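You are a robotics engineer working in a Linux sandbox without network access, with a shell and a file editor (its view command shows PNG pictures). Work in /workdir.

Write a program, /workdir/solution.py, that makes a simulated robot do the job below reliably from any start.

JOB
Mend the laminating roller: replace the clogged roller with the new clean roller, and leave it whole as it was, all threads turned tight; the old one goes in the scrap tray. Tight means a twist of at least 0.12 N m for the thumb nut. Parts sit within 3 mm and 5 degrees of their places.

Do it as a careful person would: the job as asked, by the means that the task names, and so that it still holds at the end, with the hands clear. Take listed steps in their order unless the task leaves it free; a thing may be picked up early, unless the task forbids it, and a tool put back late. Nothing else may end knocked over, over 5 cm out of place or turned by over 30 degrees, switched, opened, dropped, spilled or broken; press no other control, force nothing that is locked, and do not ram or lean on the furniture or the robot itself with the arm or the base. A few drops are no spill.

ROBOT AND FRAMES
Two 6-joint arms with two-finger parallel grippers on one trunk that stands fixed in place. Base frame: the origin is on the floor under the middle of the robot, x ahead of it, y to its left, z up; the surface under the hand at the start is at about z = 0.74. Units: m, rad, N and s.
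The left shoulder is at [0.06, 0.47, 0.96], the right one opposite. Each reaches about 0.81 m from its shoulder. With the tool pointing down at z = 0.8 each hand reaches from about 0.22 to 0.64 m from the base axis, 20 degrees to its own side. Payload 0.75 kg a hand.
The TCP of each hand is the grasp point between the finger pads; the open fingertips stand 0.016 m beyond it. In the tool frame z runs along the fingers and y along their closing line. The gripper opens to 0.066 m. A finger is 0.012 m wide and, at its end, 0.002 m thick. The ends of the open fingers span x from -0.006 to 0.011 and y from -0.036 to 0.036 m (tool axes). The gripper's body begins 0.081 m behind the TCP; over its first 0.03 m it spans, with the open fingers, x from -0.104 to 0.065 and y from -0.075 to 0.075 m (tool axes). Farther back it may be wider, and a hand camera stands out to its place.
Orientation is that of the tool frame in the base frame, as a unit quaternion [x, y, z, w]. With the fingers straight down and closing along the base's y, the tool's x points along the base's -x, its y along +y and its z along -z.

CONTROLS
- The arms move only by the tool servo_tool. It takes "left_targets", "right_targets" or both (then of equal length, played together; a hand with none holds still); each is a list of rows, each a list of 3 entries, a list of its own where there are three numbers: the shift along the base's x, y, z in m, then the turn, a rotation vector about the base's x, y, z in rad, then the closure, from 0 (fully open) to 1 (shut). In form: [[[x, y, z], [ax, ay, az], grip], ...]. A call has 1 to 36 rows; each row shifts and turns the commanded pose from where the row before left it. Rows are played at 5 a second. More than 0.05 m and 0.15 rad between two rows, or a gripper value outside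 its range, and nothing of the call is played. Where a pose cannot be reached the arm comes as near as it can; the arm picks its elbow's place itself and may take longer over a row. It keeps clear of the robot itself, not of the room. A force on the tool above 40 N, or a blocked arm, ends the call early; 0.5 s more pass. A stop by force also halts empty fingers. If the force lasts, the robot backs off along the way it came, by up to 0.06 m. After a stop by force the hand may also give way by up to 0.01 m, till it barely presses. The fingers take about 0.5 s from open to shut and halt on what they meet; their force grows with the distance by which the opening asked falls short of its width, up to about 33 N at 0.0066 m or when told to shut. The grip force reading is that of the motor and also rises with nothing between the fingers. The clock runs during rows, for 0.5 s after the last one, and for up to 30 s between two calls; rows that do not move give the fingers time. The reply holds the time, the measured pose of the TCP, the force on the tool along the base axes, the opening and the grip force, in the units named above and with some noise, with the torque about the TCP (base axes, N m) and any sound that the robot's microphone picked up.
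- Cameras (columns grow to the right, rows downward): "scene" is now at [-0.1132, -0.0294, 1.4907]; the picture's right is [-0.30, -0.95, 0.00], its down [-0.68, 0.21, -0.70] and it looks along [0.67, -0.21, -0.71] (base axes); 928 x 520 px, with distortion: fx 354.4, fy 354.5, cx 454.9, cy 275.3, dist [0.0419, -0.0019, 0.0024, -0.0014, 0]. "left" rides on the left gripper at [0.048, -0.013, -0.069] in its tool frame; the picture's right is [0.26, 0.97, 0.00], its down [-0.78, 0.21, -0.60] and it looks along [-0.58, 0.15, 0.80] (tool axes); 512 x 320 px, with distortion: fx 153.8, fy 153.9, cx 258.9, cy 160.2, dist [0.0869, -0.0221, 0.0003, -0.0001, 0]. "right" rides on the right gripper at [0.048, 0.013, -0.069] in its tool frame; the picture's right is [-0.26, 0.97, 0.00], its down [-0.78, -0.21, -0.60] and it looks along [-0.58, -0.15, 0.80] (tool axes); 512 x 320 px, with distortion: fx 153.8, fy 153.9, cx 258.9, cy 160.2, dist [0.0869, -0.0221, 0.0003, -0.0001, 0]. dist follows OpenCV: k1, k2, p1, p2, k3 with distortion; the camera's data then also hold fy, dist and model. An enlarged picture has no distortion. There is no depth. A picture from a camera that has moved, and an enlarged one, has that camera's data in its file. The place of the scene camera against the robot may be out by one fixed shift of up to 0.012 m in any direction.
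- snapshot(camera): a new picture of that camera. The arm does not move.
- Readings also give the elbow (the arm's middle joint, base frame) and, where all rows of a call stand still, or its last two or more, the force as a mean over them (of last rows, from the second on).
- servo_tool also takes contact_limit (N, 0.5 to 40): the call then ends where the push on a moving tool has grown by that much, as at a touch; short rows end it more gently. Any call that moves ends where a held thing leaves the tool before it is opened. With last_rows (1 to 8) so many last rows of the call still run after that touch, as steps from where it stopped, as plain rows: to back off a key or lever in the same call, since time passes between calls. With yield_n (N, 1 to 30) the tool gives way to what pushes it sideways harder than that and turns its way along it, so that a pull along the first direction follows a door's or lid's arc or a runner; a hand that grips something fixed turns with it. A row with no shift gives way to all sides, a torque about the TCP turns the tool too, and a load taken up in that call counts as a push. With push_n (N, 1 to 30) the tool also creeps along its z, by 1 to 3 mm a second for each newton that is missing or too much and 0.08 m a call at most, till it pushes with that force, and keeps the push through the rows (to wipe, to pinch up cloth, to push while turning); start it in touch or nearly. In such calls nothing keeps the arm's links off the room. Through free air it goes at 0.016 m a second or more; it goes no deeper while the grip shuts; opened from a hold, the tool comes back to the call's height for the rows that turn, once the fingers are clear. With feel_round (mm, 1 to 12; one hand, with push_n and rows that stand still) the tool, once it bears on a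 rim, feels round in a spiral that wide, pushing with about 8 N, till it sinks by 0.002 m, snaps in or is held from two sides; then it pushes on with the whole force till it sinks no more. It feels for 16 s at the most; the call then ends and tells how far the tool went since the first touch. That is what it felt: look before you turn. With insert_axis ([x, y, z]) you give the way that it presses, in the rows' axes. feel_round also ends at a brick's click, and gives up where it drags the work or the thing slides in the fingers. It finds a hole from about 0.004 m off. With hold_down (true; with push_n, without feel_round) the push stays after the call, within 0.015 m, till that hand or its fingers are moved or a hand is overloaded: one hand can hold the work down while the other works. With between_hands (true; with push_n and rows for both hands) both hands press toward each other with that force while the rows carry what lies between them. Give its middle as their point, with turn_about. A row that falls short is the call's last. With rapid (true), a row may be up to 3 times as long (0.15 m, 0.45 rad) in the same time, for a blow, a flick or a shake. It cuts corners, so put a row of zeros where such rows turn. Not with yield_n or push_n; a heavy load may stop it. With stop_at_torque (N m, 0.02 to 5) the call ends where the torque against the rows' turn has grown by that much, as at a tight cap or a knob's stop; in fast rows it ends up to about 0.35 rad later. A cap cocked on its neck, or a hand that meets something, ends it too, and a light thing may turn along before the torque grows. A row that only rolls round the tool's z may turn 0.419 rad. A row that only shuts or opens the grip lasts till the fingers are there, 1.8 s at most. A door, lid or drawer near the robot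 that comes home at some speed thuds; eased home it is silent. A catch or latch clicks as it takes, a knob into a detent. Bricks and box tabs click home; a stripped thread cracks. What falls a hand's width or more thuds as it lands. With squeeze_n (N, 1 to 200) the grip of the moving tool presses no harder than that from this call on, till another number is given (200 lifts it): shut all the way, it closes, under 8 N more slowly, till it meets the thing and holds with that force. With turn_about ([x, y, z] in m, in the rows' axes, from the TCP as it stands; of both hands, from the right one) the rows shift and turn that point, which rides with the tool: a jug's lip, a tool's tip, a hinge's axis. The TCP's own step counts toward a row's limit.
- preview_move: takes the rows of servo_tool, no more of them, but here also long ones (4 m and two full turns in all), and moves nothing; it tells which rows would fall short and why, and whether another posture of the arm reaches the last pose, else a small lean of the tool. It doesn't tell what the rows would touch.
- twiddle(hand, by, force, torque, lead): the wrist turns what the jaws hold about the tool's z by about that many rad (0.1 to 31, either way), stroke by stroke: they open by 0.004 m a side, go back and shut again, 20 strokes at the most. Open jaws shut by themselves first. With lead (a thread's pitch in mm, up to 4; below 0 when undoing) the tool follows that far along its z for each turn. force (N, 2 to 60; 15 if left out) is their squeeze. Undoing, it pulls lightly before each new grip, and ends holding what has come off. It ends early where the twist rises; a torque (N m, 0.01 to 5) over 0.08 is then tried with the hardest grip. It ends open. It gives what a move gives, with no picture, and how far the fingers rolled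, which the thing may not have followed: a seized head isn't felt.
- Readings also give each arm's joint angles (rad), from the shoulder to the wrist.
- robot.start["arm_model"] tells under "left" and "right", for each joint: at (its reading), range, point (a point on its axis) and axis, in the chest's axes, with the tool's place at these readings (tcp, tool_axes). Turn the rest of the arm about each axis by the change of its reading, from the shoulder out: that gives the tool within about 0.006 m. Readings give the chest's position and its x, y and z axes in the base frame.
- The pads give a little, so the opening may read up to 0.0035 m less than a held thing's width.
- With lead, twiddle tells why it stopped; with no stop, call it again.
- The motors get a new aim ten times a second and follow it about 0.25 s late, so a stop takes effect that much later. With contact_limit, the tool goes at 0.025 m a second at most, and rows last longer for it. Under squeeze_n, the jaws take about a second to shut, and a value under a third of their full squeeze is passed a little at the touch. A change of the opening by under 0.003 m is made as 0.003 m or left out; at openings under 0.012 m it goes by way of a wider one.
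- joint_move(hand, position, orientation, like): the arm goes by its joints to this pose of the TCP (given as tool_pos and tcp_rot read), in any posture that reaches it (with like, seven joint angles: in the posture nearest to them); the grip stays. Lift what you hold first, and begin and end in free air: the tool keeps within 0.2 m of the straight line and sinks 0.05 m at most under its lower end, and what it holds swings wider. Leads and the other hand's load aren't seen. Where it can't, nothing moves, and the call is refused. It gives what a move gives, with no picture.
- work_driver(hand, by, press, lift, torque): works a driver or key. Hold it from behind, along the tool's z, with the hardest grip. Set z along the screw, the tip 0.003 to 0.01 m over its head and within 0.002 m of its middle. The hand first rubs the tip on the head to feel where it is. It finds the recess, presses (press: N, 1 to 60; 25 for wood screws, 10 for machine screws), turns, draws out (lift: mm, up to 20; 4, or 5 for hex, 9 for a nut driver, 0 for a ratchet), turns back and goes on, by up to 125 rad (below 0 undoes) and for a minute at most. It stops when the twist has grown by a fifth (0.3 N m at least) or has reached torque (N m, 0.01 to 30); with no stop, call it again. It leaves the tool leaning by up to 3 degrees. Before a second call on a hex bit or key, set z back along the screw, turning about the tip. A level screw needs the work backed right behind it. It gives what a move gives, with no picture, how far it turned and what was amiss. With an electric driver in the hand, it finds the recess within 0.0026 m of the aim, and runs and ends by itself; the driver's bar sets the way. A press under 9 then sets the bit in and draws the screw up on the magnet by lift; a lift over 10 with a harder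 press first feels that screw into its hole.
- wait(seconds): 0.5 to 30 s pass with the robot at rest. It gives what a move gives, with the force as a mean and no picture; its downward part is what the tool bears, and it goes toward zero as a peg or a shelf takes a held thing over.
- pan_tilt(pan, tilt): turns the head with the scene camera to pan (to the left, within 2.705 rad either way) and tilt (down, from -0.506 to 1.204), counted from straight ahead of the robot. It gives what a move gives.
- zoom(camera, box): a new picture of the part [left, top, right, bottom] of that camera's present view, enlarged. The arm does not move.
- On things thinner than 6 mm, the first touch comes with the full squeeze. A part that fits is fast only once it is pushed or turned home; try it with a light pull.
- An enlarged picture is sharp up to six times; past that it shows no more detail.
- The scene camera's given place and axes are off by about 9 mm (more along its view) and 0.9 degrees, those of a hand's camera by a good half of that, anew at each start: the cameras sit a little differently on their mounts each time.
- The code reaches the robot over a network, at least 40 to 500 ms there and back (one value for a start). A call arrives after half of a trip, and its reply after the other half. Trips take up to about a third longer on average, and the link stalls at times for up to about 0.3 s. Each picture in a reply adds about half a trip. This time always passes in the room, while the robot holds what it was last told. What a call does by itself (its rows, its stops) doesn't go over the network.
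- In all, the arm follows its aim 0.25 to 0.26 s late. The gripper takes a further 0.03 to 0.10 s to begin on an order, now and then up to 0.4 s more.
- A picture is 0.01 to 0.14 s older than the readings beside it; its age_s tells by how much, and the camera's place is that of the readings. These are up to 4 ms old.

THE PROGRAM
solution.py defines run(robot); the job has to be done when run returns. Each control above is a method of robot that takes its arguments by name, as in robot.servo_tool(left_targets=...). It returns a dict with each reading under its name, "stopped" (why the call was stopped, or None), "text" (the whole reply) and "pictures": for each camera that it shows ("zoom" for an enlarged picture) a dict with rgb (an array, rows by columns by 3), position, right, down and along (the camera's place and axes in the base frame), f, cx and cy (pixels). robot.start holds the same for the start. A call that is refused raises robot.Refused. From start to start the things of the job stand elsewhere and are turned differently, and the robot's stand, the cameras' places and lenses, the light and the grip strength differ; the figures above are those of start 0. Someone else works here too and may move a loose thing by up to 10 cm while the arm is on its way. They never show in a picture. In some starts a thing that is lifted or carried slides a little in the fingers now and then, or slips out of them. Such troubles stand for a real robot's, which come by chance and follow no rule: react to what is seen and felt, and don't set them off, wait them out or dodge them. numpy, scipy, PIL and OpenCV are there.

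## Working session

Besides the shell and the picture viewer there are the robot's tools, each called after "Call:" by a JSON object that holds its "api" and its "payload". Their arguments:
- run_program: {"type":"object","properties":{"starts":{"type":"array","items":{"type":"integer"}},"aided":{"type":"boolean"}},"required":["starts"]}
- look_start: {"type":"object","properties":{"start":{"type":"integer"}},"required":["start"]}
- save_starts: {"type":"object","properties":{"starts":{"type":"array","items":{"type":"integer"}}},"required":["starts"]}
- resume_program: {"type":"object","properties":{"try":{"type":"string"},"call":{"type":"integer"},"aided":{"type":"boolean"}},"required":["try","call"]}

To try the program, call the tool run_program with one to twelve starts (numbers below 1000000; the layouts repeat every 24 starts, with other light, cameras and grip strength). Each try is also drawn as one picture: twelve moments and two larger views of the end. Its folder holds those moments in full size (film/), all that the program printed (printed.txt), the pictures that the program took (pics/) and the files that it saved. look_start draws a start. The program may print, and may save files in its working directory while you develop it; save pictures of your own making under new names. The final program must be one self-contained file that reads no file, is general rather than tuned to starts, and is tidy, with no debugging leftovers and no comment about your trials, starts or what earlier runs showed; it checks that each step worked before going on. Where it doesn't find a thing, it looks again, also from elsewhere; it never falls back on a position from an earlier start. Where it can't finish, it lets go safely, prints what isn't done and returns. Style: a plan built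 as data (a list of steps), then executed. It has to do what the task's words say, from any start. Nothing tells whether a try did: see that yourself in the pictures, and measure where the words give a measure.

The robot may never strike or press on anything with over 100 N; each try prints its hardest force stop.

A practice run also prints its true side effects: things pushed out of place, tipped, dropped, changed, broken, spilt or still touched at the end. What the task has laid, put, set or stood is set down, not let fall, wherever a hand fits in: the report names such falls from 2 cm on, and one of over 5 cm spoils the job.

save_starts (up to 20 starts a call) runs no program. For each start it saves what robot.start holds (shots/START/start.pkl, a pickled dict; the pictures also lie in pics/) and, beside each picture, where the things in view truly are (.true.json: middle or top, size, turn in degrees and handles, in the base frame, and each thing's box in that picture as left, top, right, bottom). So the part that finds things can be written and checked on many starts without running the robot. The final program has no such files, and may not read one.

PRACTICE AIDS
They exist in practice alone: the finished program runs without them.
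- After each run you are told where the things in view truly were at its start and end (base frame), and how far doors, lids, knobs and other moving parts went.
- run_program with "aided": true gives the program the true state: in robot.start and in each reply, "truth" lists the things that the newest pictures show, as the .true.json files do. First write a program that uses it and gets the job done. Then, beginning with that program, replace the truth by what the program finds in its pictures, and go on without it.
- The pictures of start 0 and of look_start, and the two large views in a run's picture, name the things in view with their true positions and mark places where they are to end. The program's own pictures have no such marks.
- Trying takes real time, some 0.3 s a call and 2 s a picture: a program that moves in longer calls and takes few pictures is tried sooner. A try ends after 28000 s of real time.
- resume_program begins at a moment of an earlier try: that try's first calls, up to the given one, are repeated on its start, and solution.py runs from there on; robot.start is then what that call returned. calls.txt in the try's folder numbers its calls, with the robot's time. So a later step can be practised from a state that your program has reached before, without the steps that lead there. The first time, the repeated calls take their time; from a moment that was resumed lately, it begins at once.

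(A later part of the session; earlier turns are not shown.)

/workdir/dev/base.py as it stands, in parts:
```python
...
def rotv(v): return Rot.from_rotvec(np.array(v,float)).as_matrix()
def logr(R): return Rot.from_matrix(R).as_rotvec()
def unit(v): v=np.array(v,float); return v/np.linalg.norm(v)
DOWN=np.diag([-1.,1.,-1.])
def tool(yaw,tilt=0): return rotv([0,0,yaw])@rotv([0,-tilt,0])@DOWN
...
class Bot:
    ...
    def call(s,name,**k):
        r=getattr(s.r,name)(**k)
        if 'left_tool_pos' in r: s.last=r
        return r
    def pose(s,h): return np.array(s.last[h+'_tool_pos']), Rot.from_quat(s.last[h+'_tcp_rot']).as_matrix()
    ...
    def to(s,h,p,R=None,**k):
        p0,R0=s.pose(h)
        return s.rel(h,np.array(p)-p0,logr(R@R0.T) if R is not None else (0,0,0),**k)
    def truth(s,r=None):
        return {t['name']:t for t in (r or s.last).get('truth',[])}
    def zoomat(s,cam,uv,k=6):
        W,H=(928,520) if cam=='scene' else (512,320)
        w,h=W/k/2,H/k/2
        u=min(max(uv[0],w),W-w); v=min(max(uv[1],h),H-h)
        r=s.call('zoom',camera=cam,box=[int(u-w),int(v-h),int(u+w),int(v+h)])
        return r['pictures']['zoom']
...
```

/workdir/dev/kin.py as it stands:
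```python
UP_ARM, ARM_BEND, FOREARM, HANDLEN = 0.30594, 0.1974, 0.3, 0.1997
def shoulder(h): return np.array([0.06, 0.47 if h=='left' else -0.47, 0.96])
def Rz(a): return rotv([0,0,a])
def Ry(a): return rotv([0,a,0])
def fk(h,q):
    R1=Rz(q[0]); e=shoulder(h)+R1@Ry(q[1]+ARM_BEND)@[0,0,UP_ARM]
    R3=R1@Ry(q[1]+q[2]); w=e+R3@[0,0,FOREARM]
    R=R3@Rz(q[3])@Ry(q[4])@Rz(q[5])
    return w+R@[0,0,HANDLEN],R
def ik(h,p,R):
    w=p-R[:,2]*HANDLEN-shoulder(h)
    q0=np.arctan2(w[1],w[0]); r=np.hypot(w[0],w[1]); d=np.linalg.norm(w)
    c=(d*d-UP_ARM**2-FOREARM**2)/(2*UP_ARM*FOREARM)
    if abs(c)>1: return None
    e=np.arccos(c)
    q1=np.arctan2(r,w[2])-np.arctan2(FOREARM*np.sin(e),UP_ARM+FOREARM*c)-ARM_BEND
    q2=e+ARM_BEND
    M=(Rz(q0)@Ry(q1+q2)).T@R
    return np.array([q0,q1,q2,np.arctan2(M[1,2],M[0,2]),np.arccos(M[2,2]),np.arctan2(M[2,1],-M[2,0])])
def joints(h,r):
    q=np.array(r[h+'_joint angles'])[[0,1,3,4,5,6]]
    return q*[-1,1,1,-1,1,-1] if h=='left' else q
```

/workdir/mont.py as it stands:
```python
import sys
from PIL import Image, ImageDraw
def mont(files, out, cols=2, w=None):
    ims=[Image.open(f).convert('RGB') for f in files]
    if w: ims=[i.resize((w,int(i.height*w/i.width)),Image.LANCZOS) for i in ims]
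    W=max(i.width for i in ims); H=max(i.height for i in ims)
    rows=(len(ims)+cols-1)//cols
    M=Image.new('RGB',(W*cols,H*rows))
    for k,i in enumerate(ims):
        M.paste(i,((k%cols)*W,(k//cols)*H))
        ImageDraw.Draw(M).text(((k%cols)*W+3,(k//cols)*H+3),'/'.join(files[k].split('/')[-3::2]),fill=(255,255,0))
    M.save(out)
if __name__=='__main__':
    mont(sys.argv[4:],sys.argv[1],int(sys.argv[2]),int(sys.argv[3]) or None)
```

View /tmp/p.png

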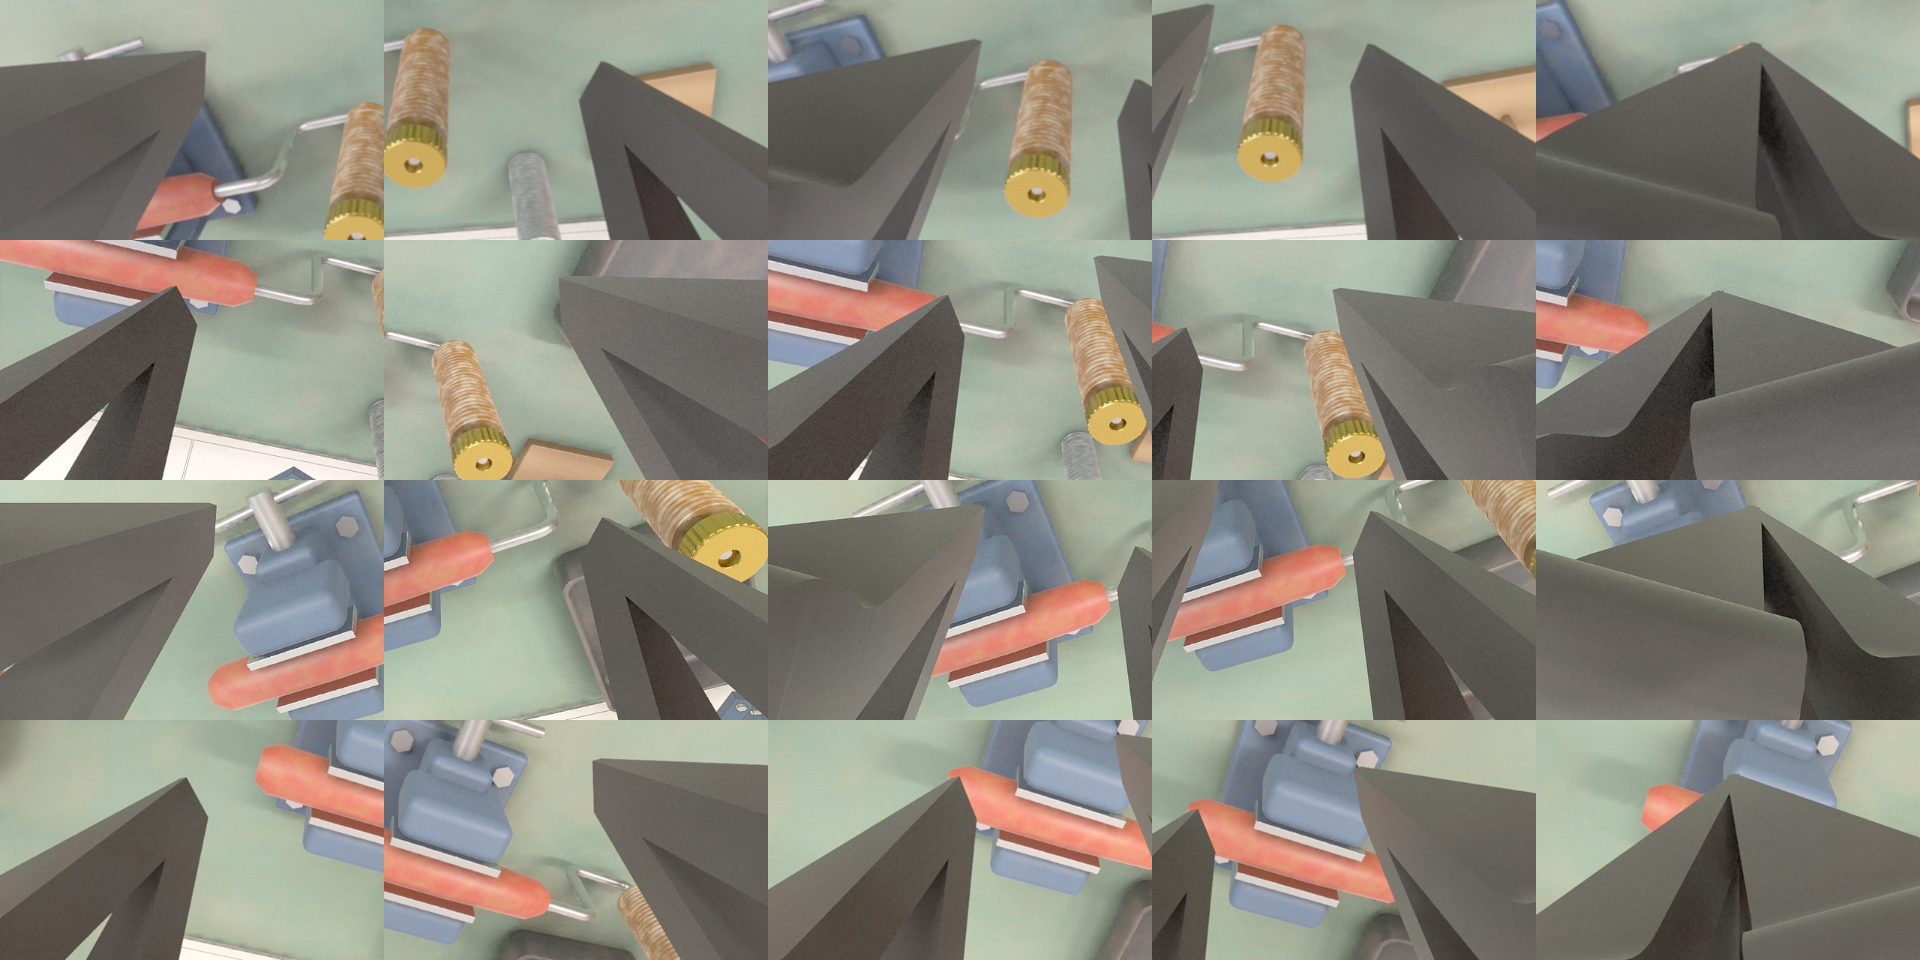

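```bash
cd /workdir
cat > /tmp/a.py <<'EOF'
exec(open('/workdir/dev/base.py').read())
import glob
for h in ('left','right'):
    C=[];M=[];K=set()
    for f in glob.glob('/workdir/runs/008_start*/log.pkl'):
        for x in pickle.load(open(f,'rb')):
            if x[0]==h:
                p,R,pic=x[3],x[4],x[6]
                C.append(R.T@(pic['position']-p)); M.append(np.array([pic['right'],pic['down'],pic['along']])@R)
                if x[5]=='full': K.add((pic['f'],pic['cx'],pic['cy'],tuple(pic['dist'])))
    np.set_printoptions(precision=5)
    print(np.mean(C,0),np.std(C,0)); print(np.mean(M,0),np.std(M,0).max()); print(K)
EOF
python3 /tmp/a.py
```

```text
[ 0.04787 -0.01253 -0.06914] [0.00047 0.0004  0.00019]
[[ 0.2559   0.96672 -0.00044]
 [-0.77572  0.20507 -0.59685]
 [-0.5769   0.15305  0.80235]] 0.0011319073101413067
{(153.8, 258.9, 160.2, (np.float64(0.0869), np.float64(-0.0221), np.float64(0.0003), np.float64(-0.0001), np.float64(0.0)))}
[ 0.04789  0.01278 -0.0701 ] [0.00035 0.00029 0.00016]
[[-0.25582  0.96672 -0.00029]
 [-0.77585 -0.20549 -0.5965 ]
 [-0.57672 -0.15237  0.80261]] 0.001213702063590858
{(153.8, 258.9, 160.2, (np.float64(0.0869), np.float64(-0.0221), np.float64(0.0003), np.float64(-0.0001), np.float64(0.0)))}
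```

```bash
cd /workdir; cat > dev/vis.py <<'EOF'
from scipy.optimize import least_squares
from scipy.ndimage import map_coordinates
MOUNT={h:(np.array([0.0479,s*0.0127,-0.0696]),
   Rot.from_matrix([[-s*0.2559,0.9667,0],[-0.7758,-s*0.2053,-0.5967],[-0.5768,-s*0.1527,0.8025]]).as_matrix()) for h,s in (('left',-1),('right',1))}
class View:
    def __init__(s,pic,C=None,M=None):
        s.rgb=pic['rgb']; s.f=pic['f']; s.c=np.array([pic['cx'],pic['cy']])
        s.C=np.array(pic['position']) if C is None else C
        s.M=np.array([pic['right'],pic['down'],pic['along']]) if M is None else M
        s.img=cv2.GaussianBlur(np.sqrt(s.rgb.astype(np.float32)/255+0.01),(0,0),1.0)
    def project(s,X):
        d=(np.asarray(X)-s.C)@s.M.T
        return s.c+s.f*d[...,:2]/d[...,2:]
    def ray(s,uv):
        d=np.concatenate([(np.asarray(uv)-s.c)/s.f,np.ones(np.shape(uv)[:-1]+(1,))],-1)@s.M
        return d/np.linalg.norm(d,axis=-1,keepdims=True)
    def inside(s,P,m=3):
        H,W=s.rgb.shape[:2]
        return (P[...,0]>m)&(P[...,0]<W-1-m)&(P[...,1]>m)&(P[...,1]<H-1-m)
    def sample(s,P):
        Q=P.reshape(P.shape[0],-1,2).astype(np.float32)
        return cv2.remap(s.img,Q[...,0],Q[...,1],cv2.INTER_LINEAR,borderMode=cv2.BORDER_REPLICATE).reshape(P.shape[:-1]+(3,))
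    def edges(s,P,n,reach,keep=3,along=3):
        t=np.arange(-reach-2,reach+3.); a=np.arange(-along,along+1.)
        T=np.c_[-n[:,1],n[:,0]]
        prof=s.sample(P[:,None,None]+t[None,:,None,None]*n[:,None,None]+a[None,None,:,None]*T[:,None,None]).mean(2)
        g=np.linalg.norm(prof[:,2:]-prof[:,:-2],axis=2)
        l,m,r=g[:,:-2],g[:,1:-1],g[:,2:]
        peak=np.where((m>=l)&(m>r),m,0)
        at=t[2:-2]+0.5*(l-r)/np.minimum(l-2*m+r,-1e-9)
        k=np.argsort(-peak,1)[:,:keep]
        return np.take_along_axis(at,k,1),np.take_along_axis(peak,k,1)
def seg(a,b,n):
    t=(np.arange(n)[:,None]+0.5)/n
    return a+(b-a)*t,np.tile(unit(b-a),(n,1))
def normals(v,X,T):
    P=v.project(X); d=v.project(X+1e-4*T)-P; d/=np.linalg.norm(d,axis=1,keepdims=True)
    return P,np.c_[d[:,1],-d[:,0]]
def draw(v,P,im=None,col=(0,255,0)):
    im=(255*(v.rgb/255.)**0.7).astype(np.uint8) if im is None else im
    for p in P:
        if np.all(np.abs(p)<5000): cv2.circle(im,(int(p[0]*16),int(p[1]*16)),16,col,-1,cv2.LINE_AA,4)
    return im
EOF
cat > /tmp/a.py <<'EOF'
exec(open('/workdir/dev/base.py').read()); exec(open('/workdir/dev/vis.py').read())
import glob
F0=np.array([[0.006+0.006,0.002+0.014,0.016-0.025],[0.006,0.002,0.016],[-0.006,0,0.016],[-0.006-0.006,0,0.016-0.025]])
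def finger(F,s,w):
    V=(F+[0,w/2,0])*[1,s,1]
    S=[seg(V[0],V[1],20),seg(V[1],V[2],10),seg(V[2],V[3],20)]
    return np.vstack([a for a,b in S]),np.vstack([b for a,b in S])*s
rows=[]
for s,h in [(1,'left'),(1,'right'),(4,'left'),(4,'right')]:
    L=pickle.load(open(f'/workdir/runs/008_start{s}/log.pkl','rb'))
    ims=[]
    for x in L:
        if x[0]==h and x[5] in (-1,1):
            v=View(x[6],*MOUNT[h]); ims.append(draw(v,v.project(finger(F0,x[5],x[2])[0])))
    rows.append(np.hstack([cv2.resize(i,(448,280)) for i in ims]))
cv2.imwrite('/tmp/p.png',np.vstack(rows)[:,:,::-1])
EOF
python3 /tmp/a.py
```

```text
(no output)
```

View /tmp/p.png

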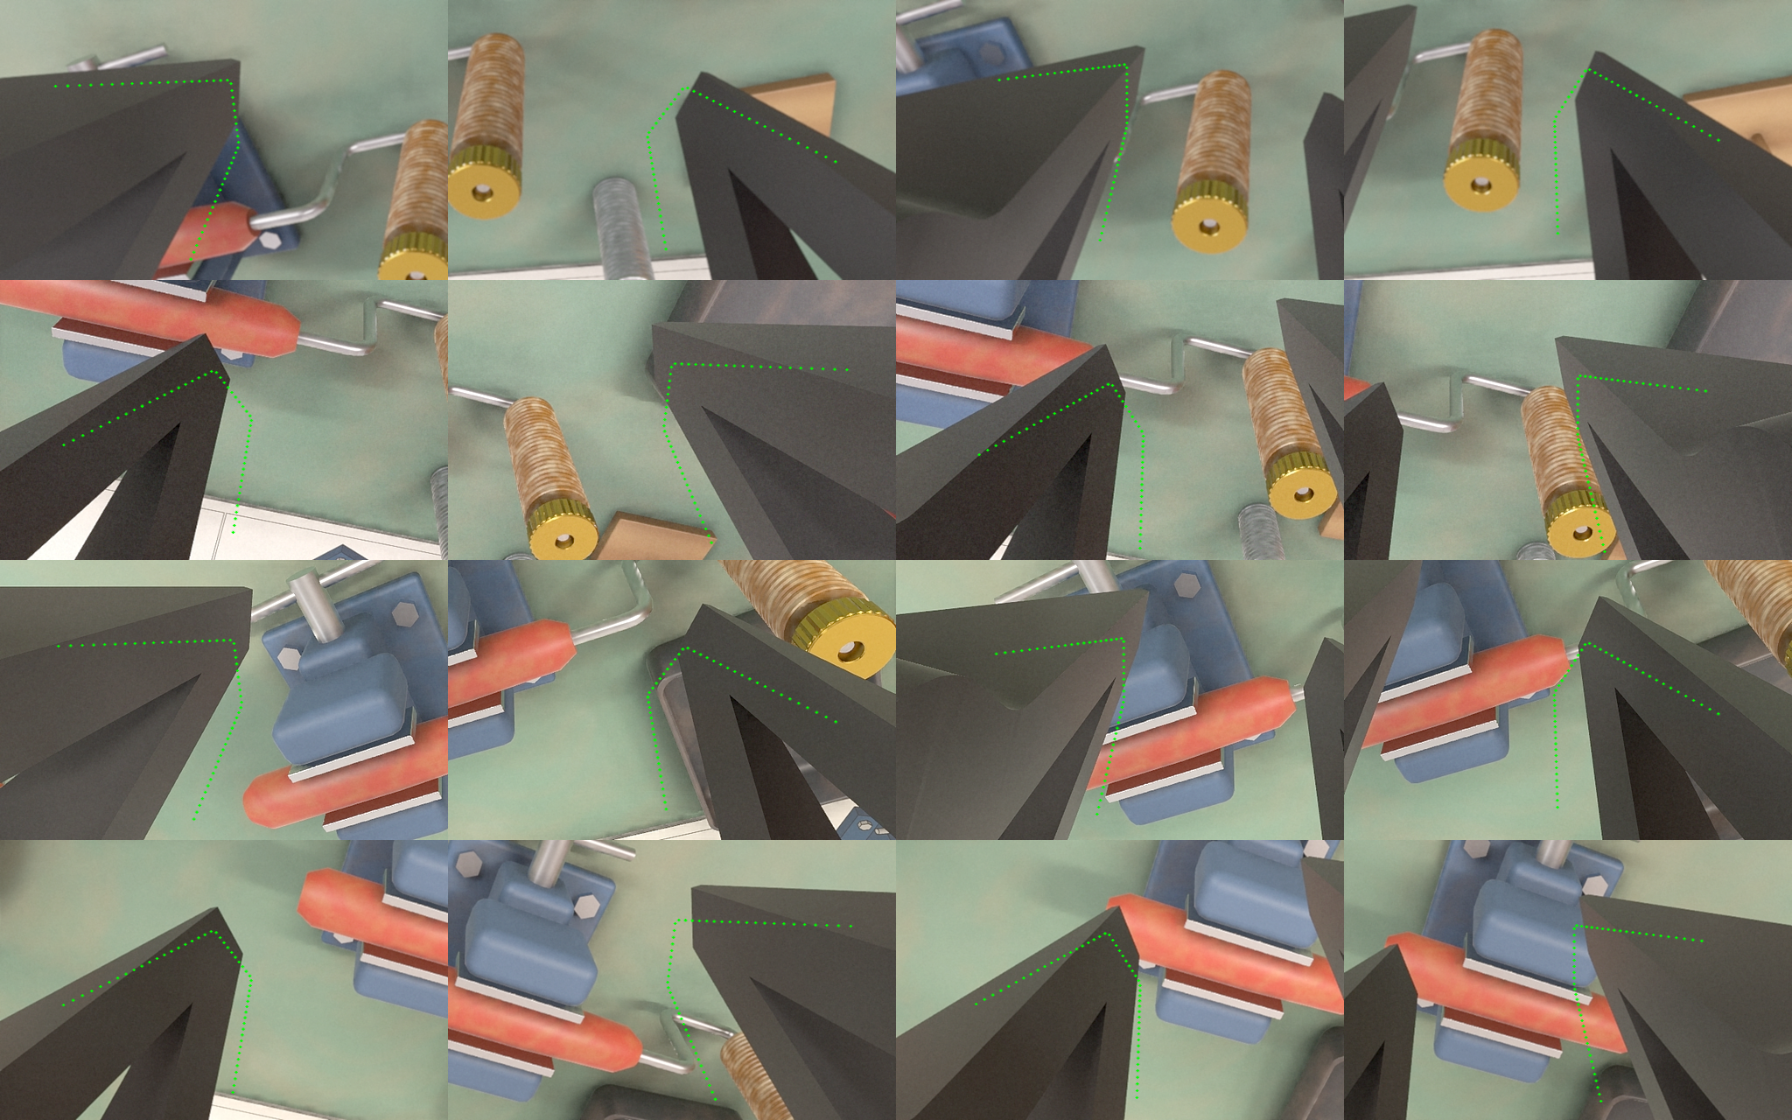

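```bash
cd /workdir; cat > dev/fitfinger.py <<'EOF'
exec(open('/workdir/dev/base.py').read()); exec(open('/workdir/dev/vis.py').read())
import glob
F=np.array([[0.011+0.004,0.002+0.014,0.016-0.025],[0.011,0.002,0.016],[0.000,0,0.016],[-0.012,0,0.016-0.025]])
def finger(F,s,w):
    V=(F+[0,w/2,0])*[1,s,1]
    S=[seg(V[0],V[1],20),seg(V[1],V[2],10),seg(V[2],V[3],20)]
    return np.vstack([a for a,b in S]),np.vstack([b for a,b in S])*s
cams=[]
for f in sorted(glob.glob('/workdir/runs/008_start*/log.pkl')):
    L=pickle.load(open(f,'rb'))
    for h in ('left','right'):
        cams.append(dict(h=h,x=np.zeros(6),obs=[dict(v=View(x[6],*MOUNT[h]),s=x[5],w=x[2]) for x in L if x[0]==h and x[5] in (-1,1)]))
def setcam(c,x):
    C,M=MOUNT[c['h']]
    for o in c['obs']: o['v'].C=C+x[:3]; o['v'].M=M@rotv(x[3:])
def coarse(v,P,n):
    g=np.arange(-50,51,2.); S=np.stack(np.meshgrid(g,g),-1).reshape(-1,2)
    Q=P[None]+S[:,None]
    d=(v.sample(Q+4*n)-v.sample(Q-4*n)).mean(2)
    return S[np.argmax(np.clip(d,-0.1,0.1).sum(1))]
def res(c,x,F):
    setcam(c,x); out=[]
    for o in c['obs']:
        P,n=normals(o['v'],*finger(F,o['s'],o['w']))
        out.append(((o['E']-P)*n).sum(1)*o['ok'])
    return np.concatenate(out+[x[:3]/0.004*3,x[3:]/0.006*3])
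for it,reach in enumerate([12,10,6,4,3,3]):
    for c in cams:
        setcam(c,c['x'])
        for o in c['obs']:
            v=o['v']; P,n=normals(v,*finger(F,o['s'],o['w']))
            if it==0:
                P=P+coarse(v,P,-n)
            at,g=v.edges(P,n,reach,1); o['E']=P+at*n; o['ok']=(g[:,0]>0.02)&v.inside(P)
    def all_res(z):
        Fz=z[:12].reshape(4,3)
        return np.concatenate([res(c,z[12+6*i:18+6*i],Fz) for i,c in enumerate(cams)]+[(Fz[[0,3],2]+0.009)*1e4])
    z=np.r_[F.ravel(),np.concatenate([c['x'] for c in cams])]
    from scipy.sparse import lil_matrix
    m=206; S=lil_matrix((m*len(cams)+2,len(z))); S[:,:12]=1
    for i in range(len(cams)): S[i*m:(i+1)*m,12+6*i:18+6*i]=1
    r=least_squares(all_res,z,loss='soft_l1',f_scale=1.0,x_scale=0.001,jac_sparsity=S,max_nfev=40,tr_options=dict(atol=1e-12,btol=1e-12,maxiter=2000))
    F=r.x[:12].reshape(4,3)
    for i,c in enumerate(cams): c['x']=r.x[12+6*i:18+6*i]
    print(it,np.median(np.abs(r.fun)),(F*1000).round(2).tolist())
X=np.array([c['x'] for c in cams]); print((X*1000).round(1)); print(X.mean(0),X.std(0))
rows=[]
for c in cams[:4]:
    setcam(c,c['x'])
    rows.append(np.hstack([cv2.resize(draw(o['v'],o['v'].project(finger(F,o['s'],o['w'])[0])),(448,280)) for o in c['obs']]))
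cv2.imwrite('/tmp/p.png',np.vstack(rows)[:,:,::-1])
EOF
time python3 dev/fitfinger.py
```

```text
0 0.5409042690911805 [[15.63, 12.16, -9.0], [10.69, 1.2, 15.89], [1.15, 0.17, 13.68], [-9.32, 2.48, -9.0]]
1 0.2990404141263705 [[15.91, 12.01, -9.0], [11.44, 0.31, 15.14], [1.5, -0.14, 13.94], [-7.03, 2.27, -9.0]]
2 0.2287378262056485 [[15.91, 11.98, -9.0], [11.51, 0.22, 14.94], [1.46, -0.13, 13.98], [-6.85, 2.19, -9.0]]
3 0.20928595717483245 [[15.9, 11.97, -9.0], [11.51, 0.22, 14.91], [1.45, -0.13, 13.97], [-6.84, 2.17, -9.0]]
4 0.1993432517680478 [[15.86, 12.05, -9.0], [11.51, 0.21, 14.89], [1.44, -0.13, 13.96], [-6.81, 2.16, -9.0]]
5 0.1980991167910794 [[15.85, 12.06, -9.0], [11.5, 0.21, 14.89], [1.43, -0.13, 13.96], [-6.81, 2.16, -9.0]]
[[  -2.3   -2.4   10.1    0.9   -1.2    5.2]
 [  -2.4    0.     7.9   -1.    -8.2   -3. ]
 [  -0.4   -0.2    3.    -4.1    0.4   -2.1]
 [  -2.2    0.3   -3.2    3.6   -6.7    0.2]
 [   2.1    3.    -5.2    2.    -0.1   -8.3]
 [   0.2    2.3    3.9    5.2   -1.2   -9.9]
 [   2.1   -0.5    1.2    0.     2.2   -7.2]
 [  -1.9    0.3   -2.3   -0.    -1.1    8.8]
 [   7.1    4.8    0.3   -0.9    2.7    7.4]
 [   0.2   -1.1    2.7   -3.5    1.6   -1.8]
 [  -5.4   -0.2   -2.8   -0.3    2.2   12.9]
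 [   1.9    1.7   -1.5   -4.3    1.4    9.7]
 [  -0.6   -1.6   -2.2   -3.7   -2.1    1.7]
 [   4.5    5.3    2.5    7.3    3.4    0.3]
 [  -2.     0.1   -8.5    9.6   -4.6   -4.4]
 [  -1.5   -2.9    2.8   -0.4   -1.5   -7.3]
 [   4.8    1.1   -3.5    3.7    1.4   -0.5]
 [  -0.6    3.2    7.2   -7.2    5.2    0.5]
 [   0.5    2.5    4.7   -3.2   -1.8    2.4]
 [   9.2    6.8   -4.3   -2.8    0.7   -0.3]
 [   5.7   -1.7   -3.4    1.5    0.7    6.5]
 [  -2.2   -8.8   -0.4    6.4   -2.2   -9.6]
 [   3.5    5.6   -5.7    2.2    9.2    3.8]
 [ -10.8   23.6   16.3 -188.2   -1.5 -180.7]]
[ 0.0004  0.0017  0.0008 -0.0074 -0.     -0.0073] [0.0041 0.0056 0.0056 0.0379 0.0035 0.0367]
real	0m15.509s
user	0m15.088s
sys	0m0.593s
```

View /tmp/p.png

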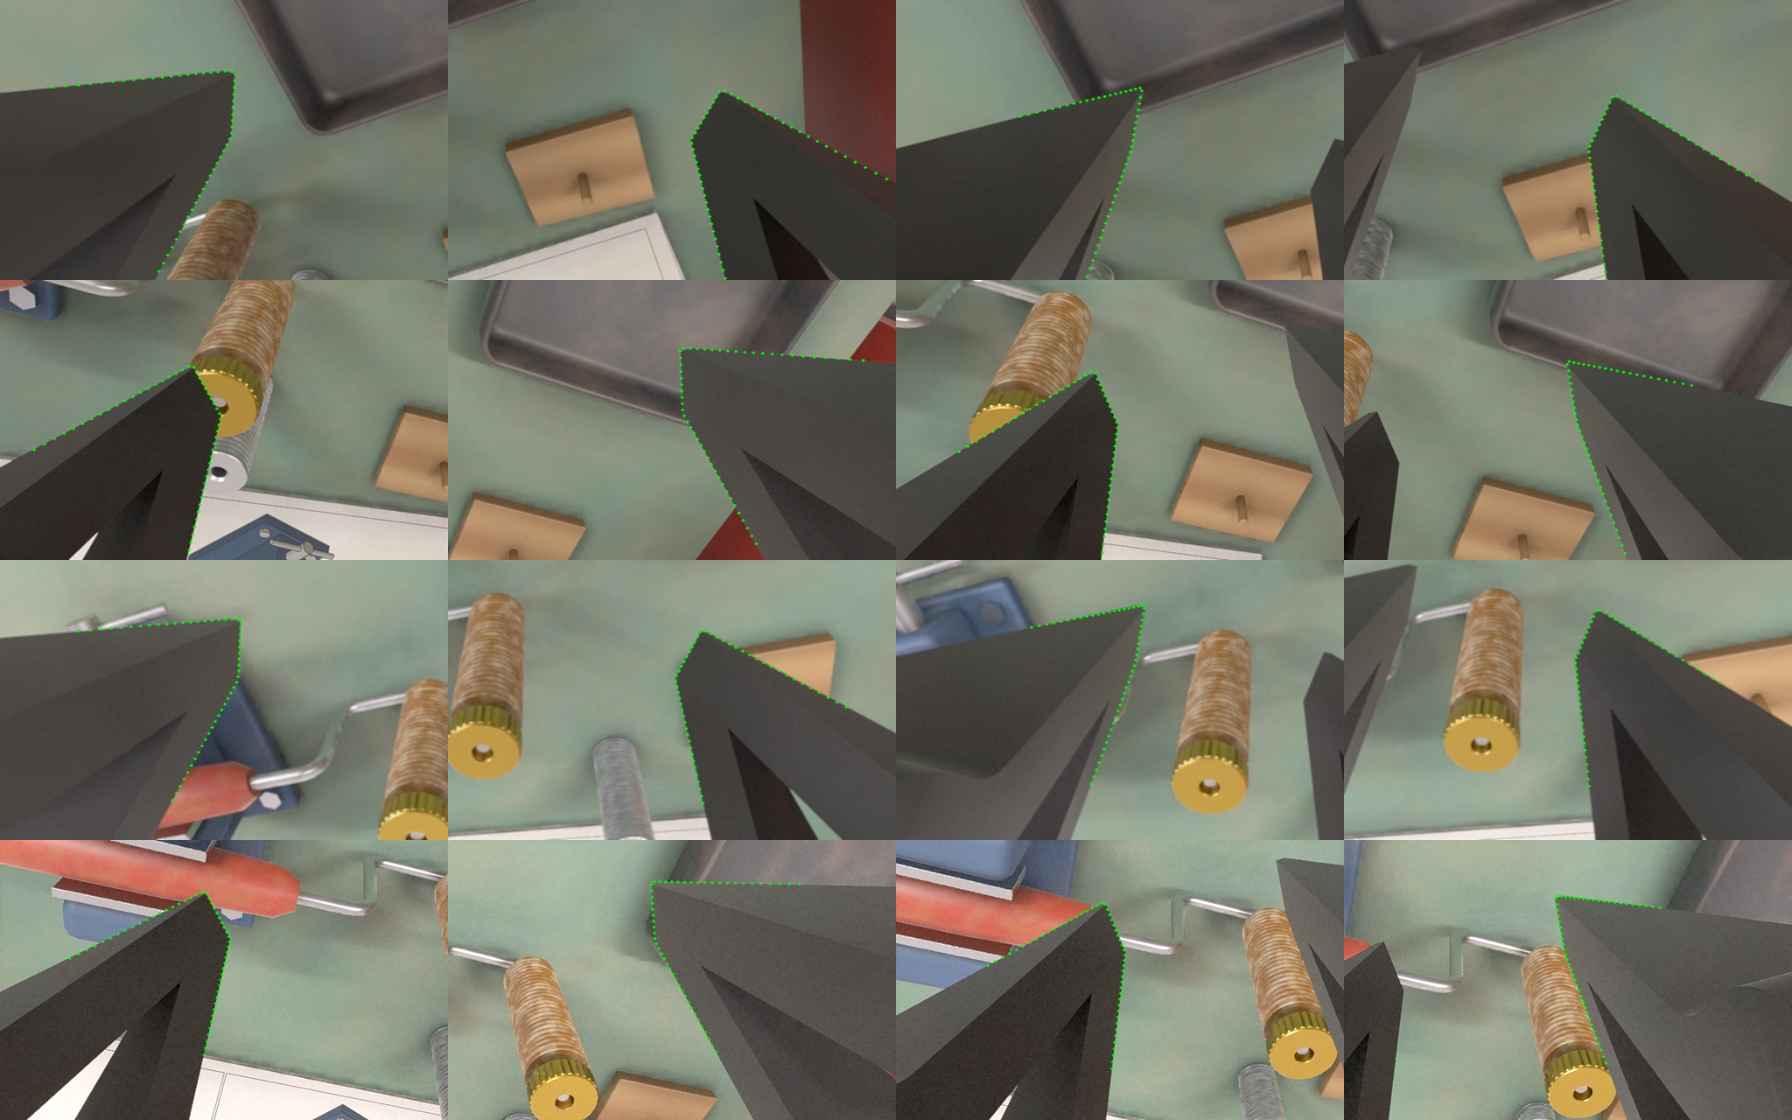

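```bash
cd /workdir
cat > dev/e4.py <<'EOF'
DEL=np.array([0.008,0.015,0.017,0.005,0.005,0.006])
def run(robot):
    b=Bot(robot); h='right'; log=[]
    rng=np.random.default_rng(0)
    b.to('left',[0.3,0.3,1.1])
    cmd=[b.pose(h)[0],DOWN.copy()]
    def play(poses,**k):
        rows=[]
        for p,R in poses:
            rows.append([(p-cmd[0]).tolist(),logr(R@cmd[1].T).tolist(),0]); cmd[:]=p,R
        return b.call('servo_tool',right_targets=rows,**k)
    def line(p,R,step=0.03):
        w=logr(R@cmd[1].T); n=int(max(np.linalg.norm(p-cmd[0])/step,np.linalg.norm(w)/0.1))+1
        return [(cmd[0]+(p-cmd[0])*t,rotv(w*t)@cmd[1]) for t in np.arange(1,n+1)/n]
    for rad,tilt,z in [(0.56,0,0.92),(0.62,0.6,0.95)]:
        base=(np.array([0.06,-0.47,z])+rad*np.array([np.cos(.7),np.sin(.7),0]),tool(0.7,tilt))
        play(line(*base))
        for mode in ['plain','dither1','dither2','back+','back-','back3']:
            E=[]
            for i in range(8):
                T=(base[0]+rng.uniform(-1,1,3)*0.003,rotv(rng.uniform(-1,1,3)*0.01)@base[1]); q=ik(h,*T)
                S=np.array([1,-1,1,1,1,1])*DEL
                seq={'plain':[0],'dither1':[(-1)**k*a for k,a in enumerate(np.linspace(2.5,0.5,14))]+[0],
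                  'dither2':[(-1)**k*a for k,a in enumerate(np.linspace(2,0.6,8)) for _ in (0,1)]+[0],
                  'back+':[-3,-3,-3,-2,-1,0],'back-':[3,3,3,2,1,0],'back3':[3,3,3,0]}[mode]
                play([fk(h,q+a*S) for a in seq])
                p,R=b.pose(h); E.append(np.r_[p-T[0],logr(R@T[1].T),joints(h,b.last)-q]*1000)
            np.set_printoptions(precision=1)
            print(mode,'mean',np.mean(E,0)); print('    sd',np.std(E,0))
EOF
cat dev/base.py dev/kin.py dev/e4.py > solution.py
```

```text
(no output)
```

Call:
{"api": "run_program", "payload": {"starts": [5], "aided": true}}

```text
start 5: the program ran to its end; ended at 225 s after 99 calls; force stops 0; side effects: none; picture: runs/009_start5/film.png
truly, at the start (base frame, m): clean roller middle [0.539, 0.0, 0.777], turned 158.0 degrees; thumb nut middle [0.425, -0.03, 0.853], turned -90.0 degrees; clogged roller middle [0.425, -0.03, 0.807], turned -90.0 degrees; scrap top [0.35, 0.09, 0.744], turned -90.0 degrees; scrap tray middle [0.35, 0.09, 0.756], turned -90.0 degrees; roller stand middle [0.515, 0.09, 0.755], turned -90.0 degrees
truly, at the end (base frame, m): clean roller middle [0.539, 0.0, 0.777], turned 158.0 degrees; thumb nut middle [0.425, -0.03, 0.853], turned -90.0 degrees; clogged roller middle [0.425, -0.03, 0.807], turned -90.0 degrees; scrap top [0.35, 0.09, 0.744], turned -90.0 degrees; roller leaflet middle [0.729, -0.06, 0.873], turned -90.0 degrees; roller stand middle [0.515, 0.09, 0.755], turned -90.0 degrees; scrap tray middle [0.35, 0.09, 0.756], turned -90.0 degrees; rag middle [0.569, 0.599, 0.963], its own corners [[0.404, 0.768, 0.964], [0.401, 0.445, 0.963], [0.724, 0.436, 0.964], [0.727, 0.76, 0.963]], 100% lying open; gasket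 middle [0.465, -0.455, 0.749], turned -90.0 degrees
plain mean [ -4.1  -0.3  -8.8 -20.8  26.4   4.3   3.9  23.7 -14.2   0.6  24.9  -0.9]
    sd [1.7 2.  3.9 5.9 3.4 4.3 4.7 6.9 4.  3.5 2.7 4.8]
dither1 mean [ -2.5  -2.4  -8.5 -20.9  24.3   2.8   0.2  21.4 -10.8  -0.7  22.   -4.1]
    sd [1.1 0.8 3.1 3.8 4.5 3.3 1.5 2.1 9.1 1.8 6.4 2.4]
dither2 mean [ -2.4  -2.4 -10.6 -21.2  27.    4.   -0.4  24.5  -9.7   0.5  19.6  -5.5]
    sd [0.7 1.  2.7 2.2 3.5 1.7 1.7 3.2 9.5 1.7 6.5 1.8]
back+ mean [  0.5  -3.8 -15.6 -27.3  30.3   2.1  -5.3  42.2 -25.5  -1.5  25.   -8. ]
    sd [0.7 0.8 0.4 1.4 3.1 1.8 1.7 4.9 9.6 1.5 5.6 2.3]
back- mean [ -5.5  -1.4  -4.1 -18.7  27.2   1.7   3.5  11.9  -6.9   2.6  29.4   1.2]
    sd [0.4 0.5 0.5 1.8 1.7 2.2 1.1 2.7 5.6 1.3 4.3 2.5]
back3 mean [ -6.2  -1.2  -5.4 -20.9  26.6   3.2   5.4  10.8  -1.    1.   24.8   1.5]
    sd [ 1.   0.6  1.1  1.4  1.7  2.2  1.1  4.6 11.7  1.5  7.1  1.9]
plain mean [ -3.9  -2.9 -17.2 -30.7  35.1   0.9  -0.   23.5   1.3  -0.6  22.5  -0.8]
    sd [1.9 2.2 1.5 4.1 2.8 4.1 4.4 3.9 6.6 4.5 6.7 5.8]
dither1 mean [ -4.   -2.5 -11.7 -26.1  28.9   0.    1.9  14.7   1.2  -1.4  23.4  -0.1]
    sd [0.8 1.2 2.2 3.7 3.1 2.2 1.8 3.5 4.6 2.8 3.  3.4]
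dither2 mean [ -2.9  -2.5 -11.4 -25.2  26.9  -1.    0.9  16.3  -2.4  -4.3  23.5   2.4]
    sd [0.7 1.2 2.1 2.  4.4 1.7 1.7 5.7 4.4 4.4 3.1 3.4]
back+ mean [  0.2  -3.8 -18.3 -32.9  28.9  -0.4  -3.9  32.6  -9.2  -5.3  21.2  -3.3]
    sd [0.9 1.  1.  2.4 2.  3.  1.2 5.4 7.9 3.  4.2 3.8]
back- mean [ -7.5  -1.7  -8.  -25.5  29.5   3.5   6.    3.8   6.7  -2.6  29.8   3.6]
    sd [0.8 0.8 0.7 2.8 3.2 1.7 1.7 3.6 6.9 3.5 5.7 4. ]
back3 mean [ -8.   -1.4  -7.7 -23.1  32.9   2.1   6.2   3.1   6.6   0.6  31.3   5.2]
    sd [0.6 0.5 0.8 3.1 2.3 2.  1.6 2.4 4.6 5.  3.7 4.6]
```

```bash
cd /workdir; cat $(ls -d runs/*/ | tail -1)printed.txt
```

```text
plain mean [ -4.1  -0.3  -8.8 -20.8  26.4   4.3   3.9  23.7 -14.2   0.6  24.9  -0.9]
    sd [1.7 2.  3.9 5.9 3.4 4.3 4.7 6.9 4.  3.5 2.7 4.8]
dither1 mean [ -2.5  -2.4  -8.5 -20.9  24.3   2.8   0.2  21.4 -10.8  -0.7  22.   -4.1]
    sd [1.1 0.8 3.1 3.8 4.5 3.3 1.5 2.1 9.1 1.8 6.4 2.4]
dither2 mean [ -2.4  -2.4 -10.6 -21.2  27.    4.   -0.4  24.5  -9.7   0.5  19.6  -5.5]
    sd [0.7 1.  2.7 2.2 3.5 1.7 1.7 3.2 9.5 1.7 6.5 1.8]
back+ mean [  0.5  -3.8 -15.6 -27.3  30.3   2.1  -5.3  42.2 -25.5  -1.5  25.   -8. ]
    sd [0.7 0.8 0.4 1.4 3.1 1.8 1.7 4.9 9.6 1.5 5.6 2.3]
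back- mean [ -5.5  -1.4  -4.1 -18.7  27.2   1.7   3.5  11.9  -6.9   2.6  29.4   1.2]
    sd [0.4 0.5 0.5 1.8 1.7 2.2 1.1 2.7 5.6 1.3 4.3 2.5]
back3 mean [ -6.2  -1.2  -5.4 -20.9  26.6   3.2   5.4  10.8  -1.    1.   24.8   1.5]
    sd [ 1.   0.6  1.1  1.4  1.7  2.2  1.1  4.6 11.7  1.5  7.1  1.9]
plain mean [ -3.9  -2.9 -17.2 -30.7  35.1   0.9  -0.   23.5   1.3  -0.6  22.5  -0.8]
    sd [1.9 2.2 1.5 4.1 2.8 4.1 4.4 3.9 6.6 4.5 6.7 5.8]
dither1 mean [ -4.   -2.5 -11.7 -26.1  28.9   0.    1.9  14.7   1.2  -1.4  23.4  -0.1]
    sd [0.8 1.2 2.2 3.7 3.1 2.2 1.8 3.5 4.6 2.8 3.  3.4]
dither2 mean [ -2.9  -2.5 -11.4 -25.2  26.9  -1.    0.9  16.3  -2.4  -4.3  23.5   2.4]
    sd [0.7 1.2 2.1 2.  4.4 1.7 1.7 5.7 4.4 4.4 3.1 3.4]
back+ mean [  0.2  -3.8 -18.3 -32.9  28.9  -0.4  -3.9  32.6  -9.2  -5.3  21.2  -3.3]
    sd [0.9 1.  1.  2.4 2.  3.  1.2 5.4 7.9 3.  4.2 3.8]
back- mean [ -7.5  -1.7  -8.  -25.5  29.5   3.5   6.    3.8   6.7  -2.6  29.8   3.6]
    sd [0.8 0.8 0.7 2.8 3.2 1.7 1.7 3.6 6.9 3.5 5.7 4. ]
back3 mean [ -8.   -1.4  -7.7 -23.1  32.9   2.1   6.2   3.1   6.6   0.6  31.3   5.2]
    sd [0.6 0.5 0.8 3.1 2.3 2.  1.6 2.4 4.6 5.  3.7 4.6]
```

```bash
cd /workdir
cat > dev/vis2.py <<'EOF'
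FINGER=np.array([[15.85,12.06,-9],[11.5,.21,14.89],[1.43,-.13,13.96],[-6.81,2.16,-9]])/1000
def finger_outline(side,width):
    V=(FINGER+[0,width/2,0])*[1,side,1]
    S=[seg(V[0],V[1],20),seg(V[1],V[2],12),seg(V[2],V[3],20)]
    return np.vstack([a for a,b in S]),-side*np.vstack([b for a,b in S])
def grid(r,step):
    g=np.arange(-r,r+1e-6,step); return np.stack(np.meshgrid(g,g),-1).reshape(-1,2)
def gauss_newton(res,x,scale,iters=4):
    for _ in range(iters):
        r,w=res(x); J=np.stack([(res(x+1e-6*e)[0]-r)/1e-6 for e in np.eye(len(x))],1)
        w=w/np.where(w<0,-1,1+(r/scale)**2)
        x=x-np.linalg.solve(J.T@(J*w[:,None])+1e-6*np.eye(len(x)),J.T@(r*w))
    return x
def calibrate(h,shots):
    """shots: (pic, side, width)"""
    C,M=MOUNT[h]; V=[View(p,C,M) for p,s,w in shots]; O=[finger_outline(s,w) for p,s,w in shots]
    def put(x):
        for v in V: v.C,v.M=C+x[:3],M@rotv(x[3:])
    S=grid(70,2.); maps=[]
    for v,o in zip(V,O):
        P,n=normals(v,*o); Q=P[None]+S[:,None]
        maps.append(np.clip((v.sample(Q+3*n)-v.sample(Q-3*n)).mean(2),-0.08,0.08).mean(1).reshape(71,71))
    g=np.arange(-0.014,0.0141,0.0005); D=np.stack(np.meshgrid(g,g,g),-1).reshape(-1,3); sc=-(D**2).sum(1)*20
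    for v,o,m in zip(V,O,maps):
        X=o[0][26]; d=(v.project(X-D)-v.project(X)+70)/2
        sc=sc+map_coordinates(m,d.T[::-1],order=1)
    x=np.r_[D[np.argmax(sc)],0,0,0]
    for reach in (7,4,3):
        put(x); E=[]
        for v,o in zip(V,O):
            P,n=normals(v,*o); at,g=v.edges(P,n,reach,1); E.append((P+at*n,n,(g[:,0]>0.012)&v.inside(P)))
        def res(x):
            put(x)
            return np.concatenate([((e-v.project(o[0]))*n).sum(1) for v,o,(e,n,k) in zip(V,O,E)]+[x[3:]/0.006*2]),np.concatenate([k*1. for e,n,k in E]+[-np.ones(3)])
        x=gauss_newton(res,x,0.7)
    r,w=res(x)
    return (C+x[:3],M@rotv(x[3:])),np.mean((np.abs(r)<1)[:-3]&(w[:-3]>0)),x
def across(a):
    u=unit(np.cross(a,[1,0,0] if abs(a[0])<0.8 else [0,1,0])); return u,np.cross(a,u)
def outline(shape,c,a,C,seen=None):
    """shape: list of (kind, radius, depth..., n)"""
    d=C-c; up=d@a; u=d-up*a; dist=np.linalg.norm(u); u=u/dist; v=np.cross(a,u)
    X,T,ok=[],[],[]
    for kind,r,h0,h1,n in shape:
        pt=np.arccos(min(r/dist,0.99)); t=(np.arange(n)+0.5)/n
        if kind=='side':
            for s in (1,-1):
                X.append(c+r*(np.cos(pt)*u+s*np.sin(pt)*v)-(h0+(h1-h0)*t)[:,None]*a); T.append(np.tile(-s*a,(n,1))); ok.append(np.full(2*n//2,dist>r))
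            continue
        ph=2*np.pi*t-np.pi; near=np.abs(ph)<pt*0.97
        X.append(c-h0*a+r*(np.cos(ph)[:,None]*u+np.sin(ph)[:,None]*v)); T.append(-np.sin(ph)[:,None]*u+np.cos(ph)[:,None]*v)
        above=(up+h0)/dist
        ok.append({'top':near|(above>0.1),'bottom':near|(above<-0.1),'hole':np.full(n,above>0.3),'near':near,'far':~near&(above>0.1)}[kind])
    return np.vstack(X),np.vstack(T),np.concatenate(ok)
def clear_of_fingers(v,P,width):
    ok=np.ones(len(P),bool)
    if width is None: return ok
    for side in (-1,1):
        V=(FINGER+[0,width/2,0])*[1,side,1]
        V[0]=V[1]+2*(V[0]-V[1]); V[3]=V[2]+2*(V[3]-V[2])
        Q=v.project(V); ins=np.ones(len(P),bool)
        for i in range(3):
            d=unit(Q[i+1]-Q[i]); ins&=side*((P-Q[i])@[d[1],-d[0]])>-5
        ok&=~ins
    return ok
def coarse(v,shape,c,a,width,radius,depths=(1,),step=2.):
    best=(-1,c)
    for k in depths:
        ck=v.C+(c-v.C)*k; X,T,ok=outline(shape,ck,a,v.C); P,n=normals(v,X[ok],T[ok])
        S=grid(radius,step); Q=P[None]+S[:,None]
        g=np.linalg.norm(v.sample(Q+step*n)-v.sample(Q-step*n),axis=2)
        t=np.c_[-n[:,1],n[:,0]]
        g2=np.linalg.norm(v.sample(Q+step*t)-v.sample(Q-step*t),axis=2)
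        sc=(np.clip(g-g2,-0.03,0.08)*v.inside(Q)).mean(1); i=np.argmax(sc)
        if sc[i]>best[0]: best=(sc[i],v.C+v.ray(v.project(ck)+S[i])*np.linalg.norm(ck-v.C))
    return best[1]
def refine(views,shape,c,a,width,reaches=(8,5,3,2),a_sd=0.1,c_sd=0.02):
    a0,c0=a,c; u,w=across(a0); x=np.zeros(5)
    pose=lambda x:(c0+x[:3],unit(a0+x[3]*u+x[4]*w))
    for reach in reaches:
        E=[]
        for v in views:
            X,T,ok=outline(shape,*pose(x),v.C); P,n=normals(v,X,T)
            ok=ok&v.inside(P)&clear_of_fingers(v,P,width)
            at,g=v.edges(P,n,reach); k=np.argmax(np.minimum(g,0.08)/(1+(at/reach)**2*2),1); i=np.arange(len(P))
            E.append((P+at[i,k][:,None]*n,n,ok*np.clip(g[i,k]/0.04,0,1)*(g[i,k]>0.01),ok))
        def res(x):
            return (np.concatenate([((e-v.project(outline(shape,*pose(x),v.C)[0]))*n).sum(1) for v,(e,n,k,ok) in zip(views,E)]+[x/np.r_[[c_sd]*3,a_sd,a_sd]*2]),
                    np.concatenate([k for e,n,k,ok in E]+[-np.ones(5)]))
        x=gauss_newton(res,x,max(reach/4,0.8))
    r,wt=res(x); ok=np.concatenate([e[3] for e in E])
    return (*pose(x),np.sum((np.abs(r[:-5])<1.5)&(wt[:-5]>0.4))/max(ok.sum(),1))
WHOLE=[('top',0.0115,0,0,60),('hole',0.0034,0,0,24),('side',0.012,0.017,0.088,30),('bottom',0.012,0.090,0,50)]
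NUTTOP=WHOLE[:2]
def overlay(v,shape,c,a,width):
    X,T,ok=outline(shape,c,a,v.C); P=v.project(X); return draw(v,P[ok&clear_of_fingers(v,P,width)])
def zoom_tool(b,h,mount,X,k):
    C,M=mount; d=M@(X-C); x=d[:2]/d[2]; r2=x@x
    return b.zoomat(h,np.array([258.9,160.2])+153.8*x*(1+0.0869*r2-0.0221*r2*r2),k)
def calib(b,h):
    w=b.last[h+'_gripper_width']
    m,q,x=calibrate(h,[(zoom_tool(b,h,MOUNT[h],np.array([0.003,s*w/2,0.004]),4),s,w) for s in (-1,1)])
    print('calib',h,q,x*1000); return m
DEL=np.array([0.008,0.015,0.017,0.005,0.005,0.006])
def settle(b,h,p,R,tol=0.0007,tries=6,sign=(1,1,1,1,-1,1)):
    for i in range(tries):
        p0,R0=b.pose(h)
        if i and np.linalg.norm((p-p0)*[1,1,0.5])<tol and np.linalg.norm(logr(R@R0.T))<0.008: break
        q=ik(h,p,R); rows=[]
        for a in (-3,-3,-3,-2,-1,0):
            p1,R1=fk(h,q+a*DEL*sign); rows.append([(p1-p0).tolist(),logr(R1@R0.T).tolist(),b.grip[h]]); p0,R0=p1,R1
        b.call('servo_tool',**{h+'_targets':rows})
    p0,R0=b.pose(h); print('settle',i,(p0-p)*1000,logr(R0@R.T)*1000)
EOF
cat > dev/e5.py <<'EOF'
def run(robot):
    b=Bot(robot); out=[]
    N=np.array(b.truth()['thumb nut']['centre'])+[0,0,0.007]
    h='left' if N[1]>0 else 'right'; o='right' if h=='left' else 'left'; sg=1 if h=='left' else -1
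    b.to(o,[0.28,-0.28*sg,1.1])
    d=N-shoulder(h); yaw=np.arctan2(d[1],d[0])
    b.to(h,[N[0],N[1],0.92],tool(yaw))
    m=calib(b,h)
    for dy in (0,0.8,1.6,-0.8,-1.6,0):
        b.to(h,N+[0,0,0.04],tool(yaw+dy),astep=0.14)
        settle(b,h,N+[0,0,0.03],tool(yaw+dy))
        p,R=b.pose(h)
        pic=zoom_tool(b,h,m,R.T@(N-[0,0,0.025]-p),3)
        out.append((h,m,p,R,pic,N,dy,joints(h,b.last)))
    pickle.dump(out,open('log.pkl','wb'))
EOF
cat dev/base.py dev/kin.py dev/vis.py dev/vis2.py dev/e5.py > solution.py
```

```text
(no output)
```

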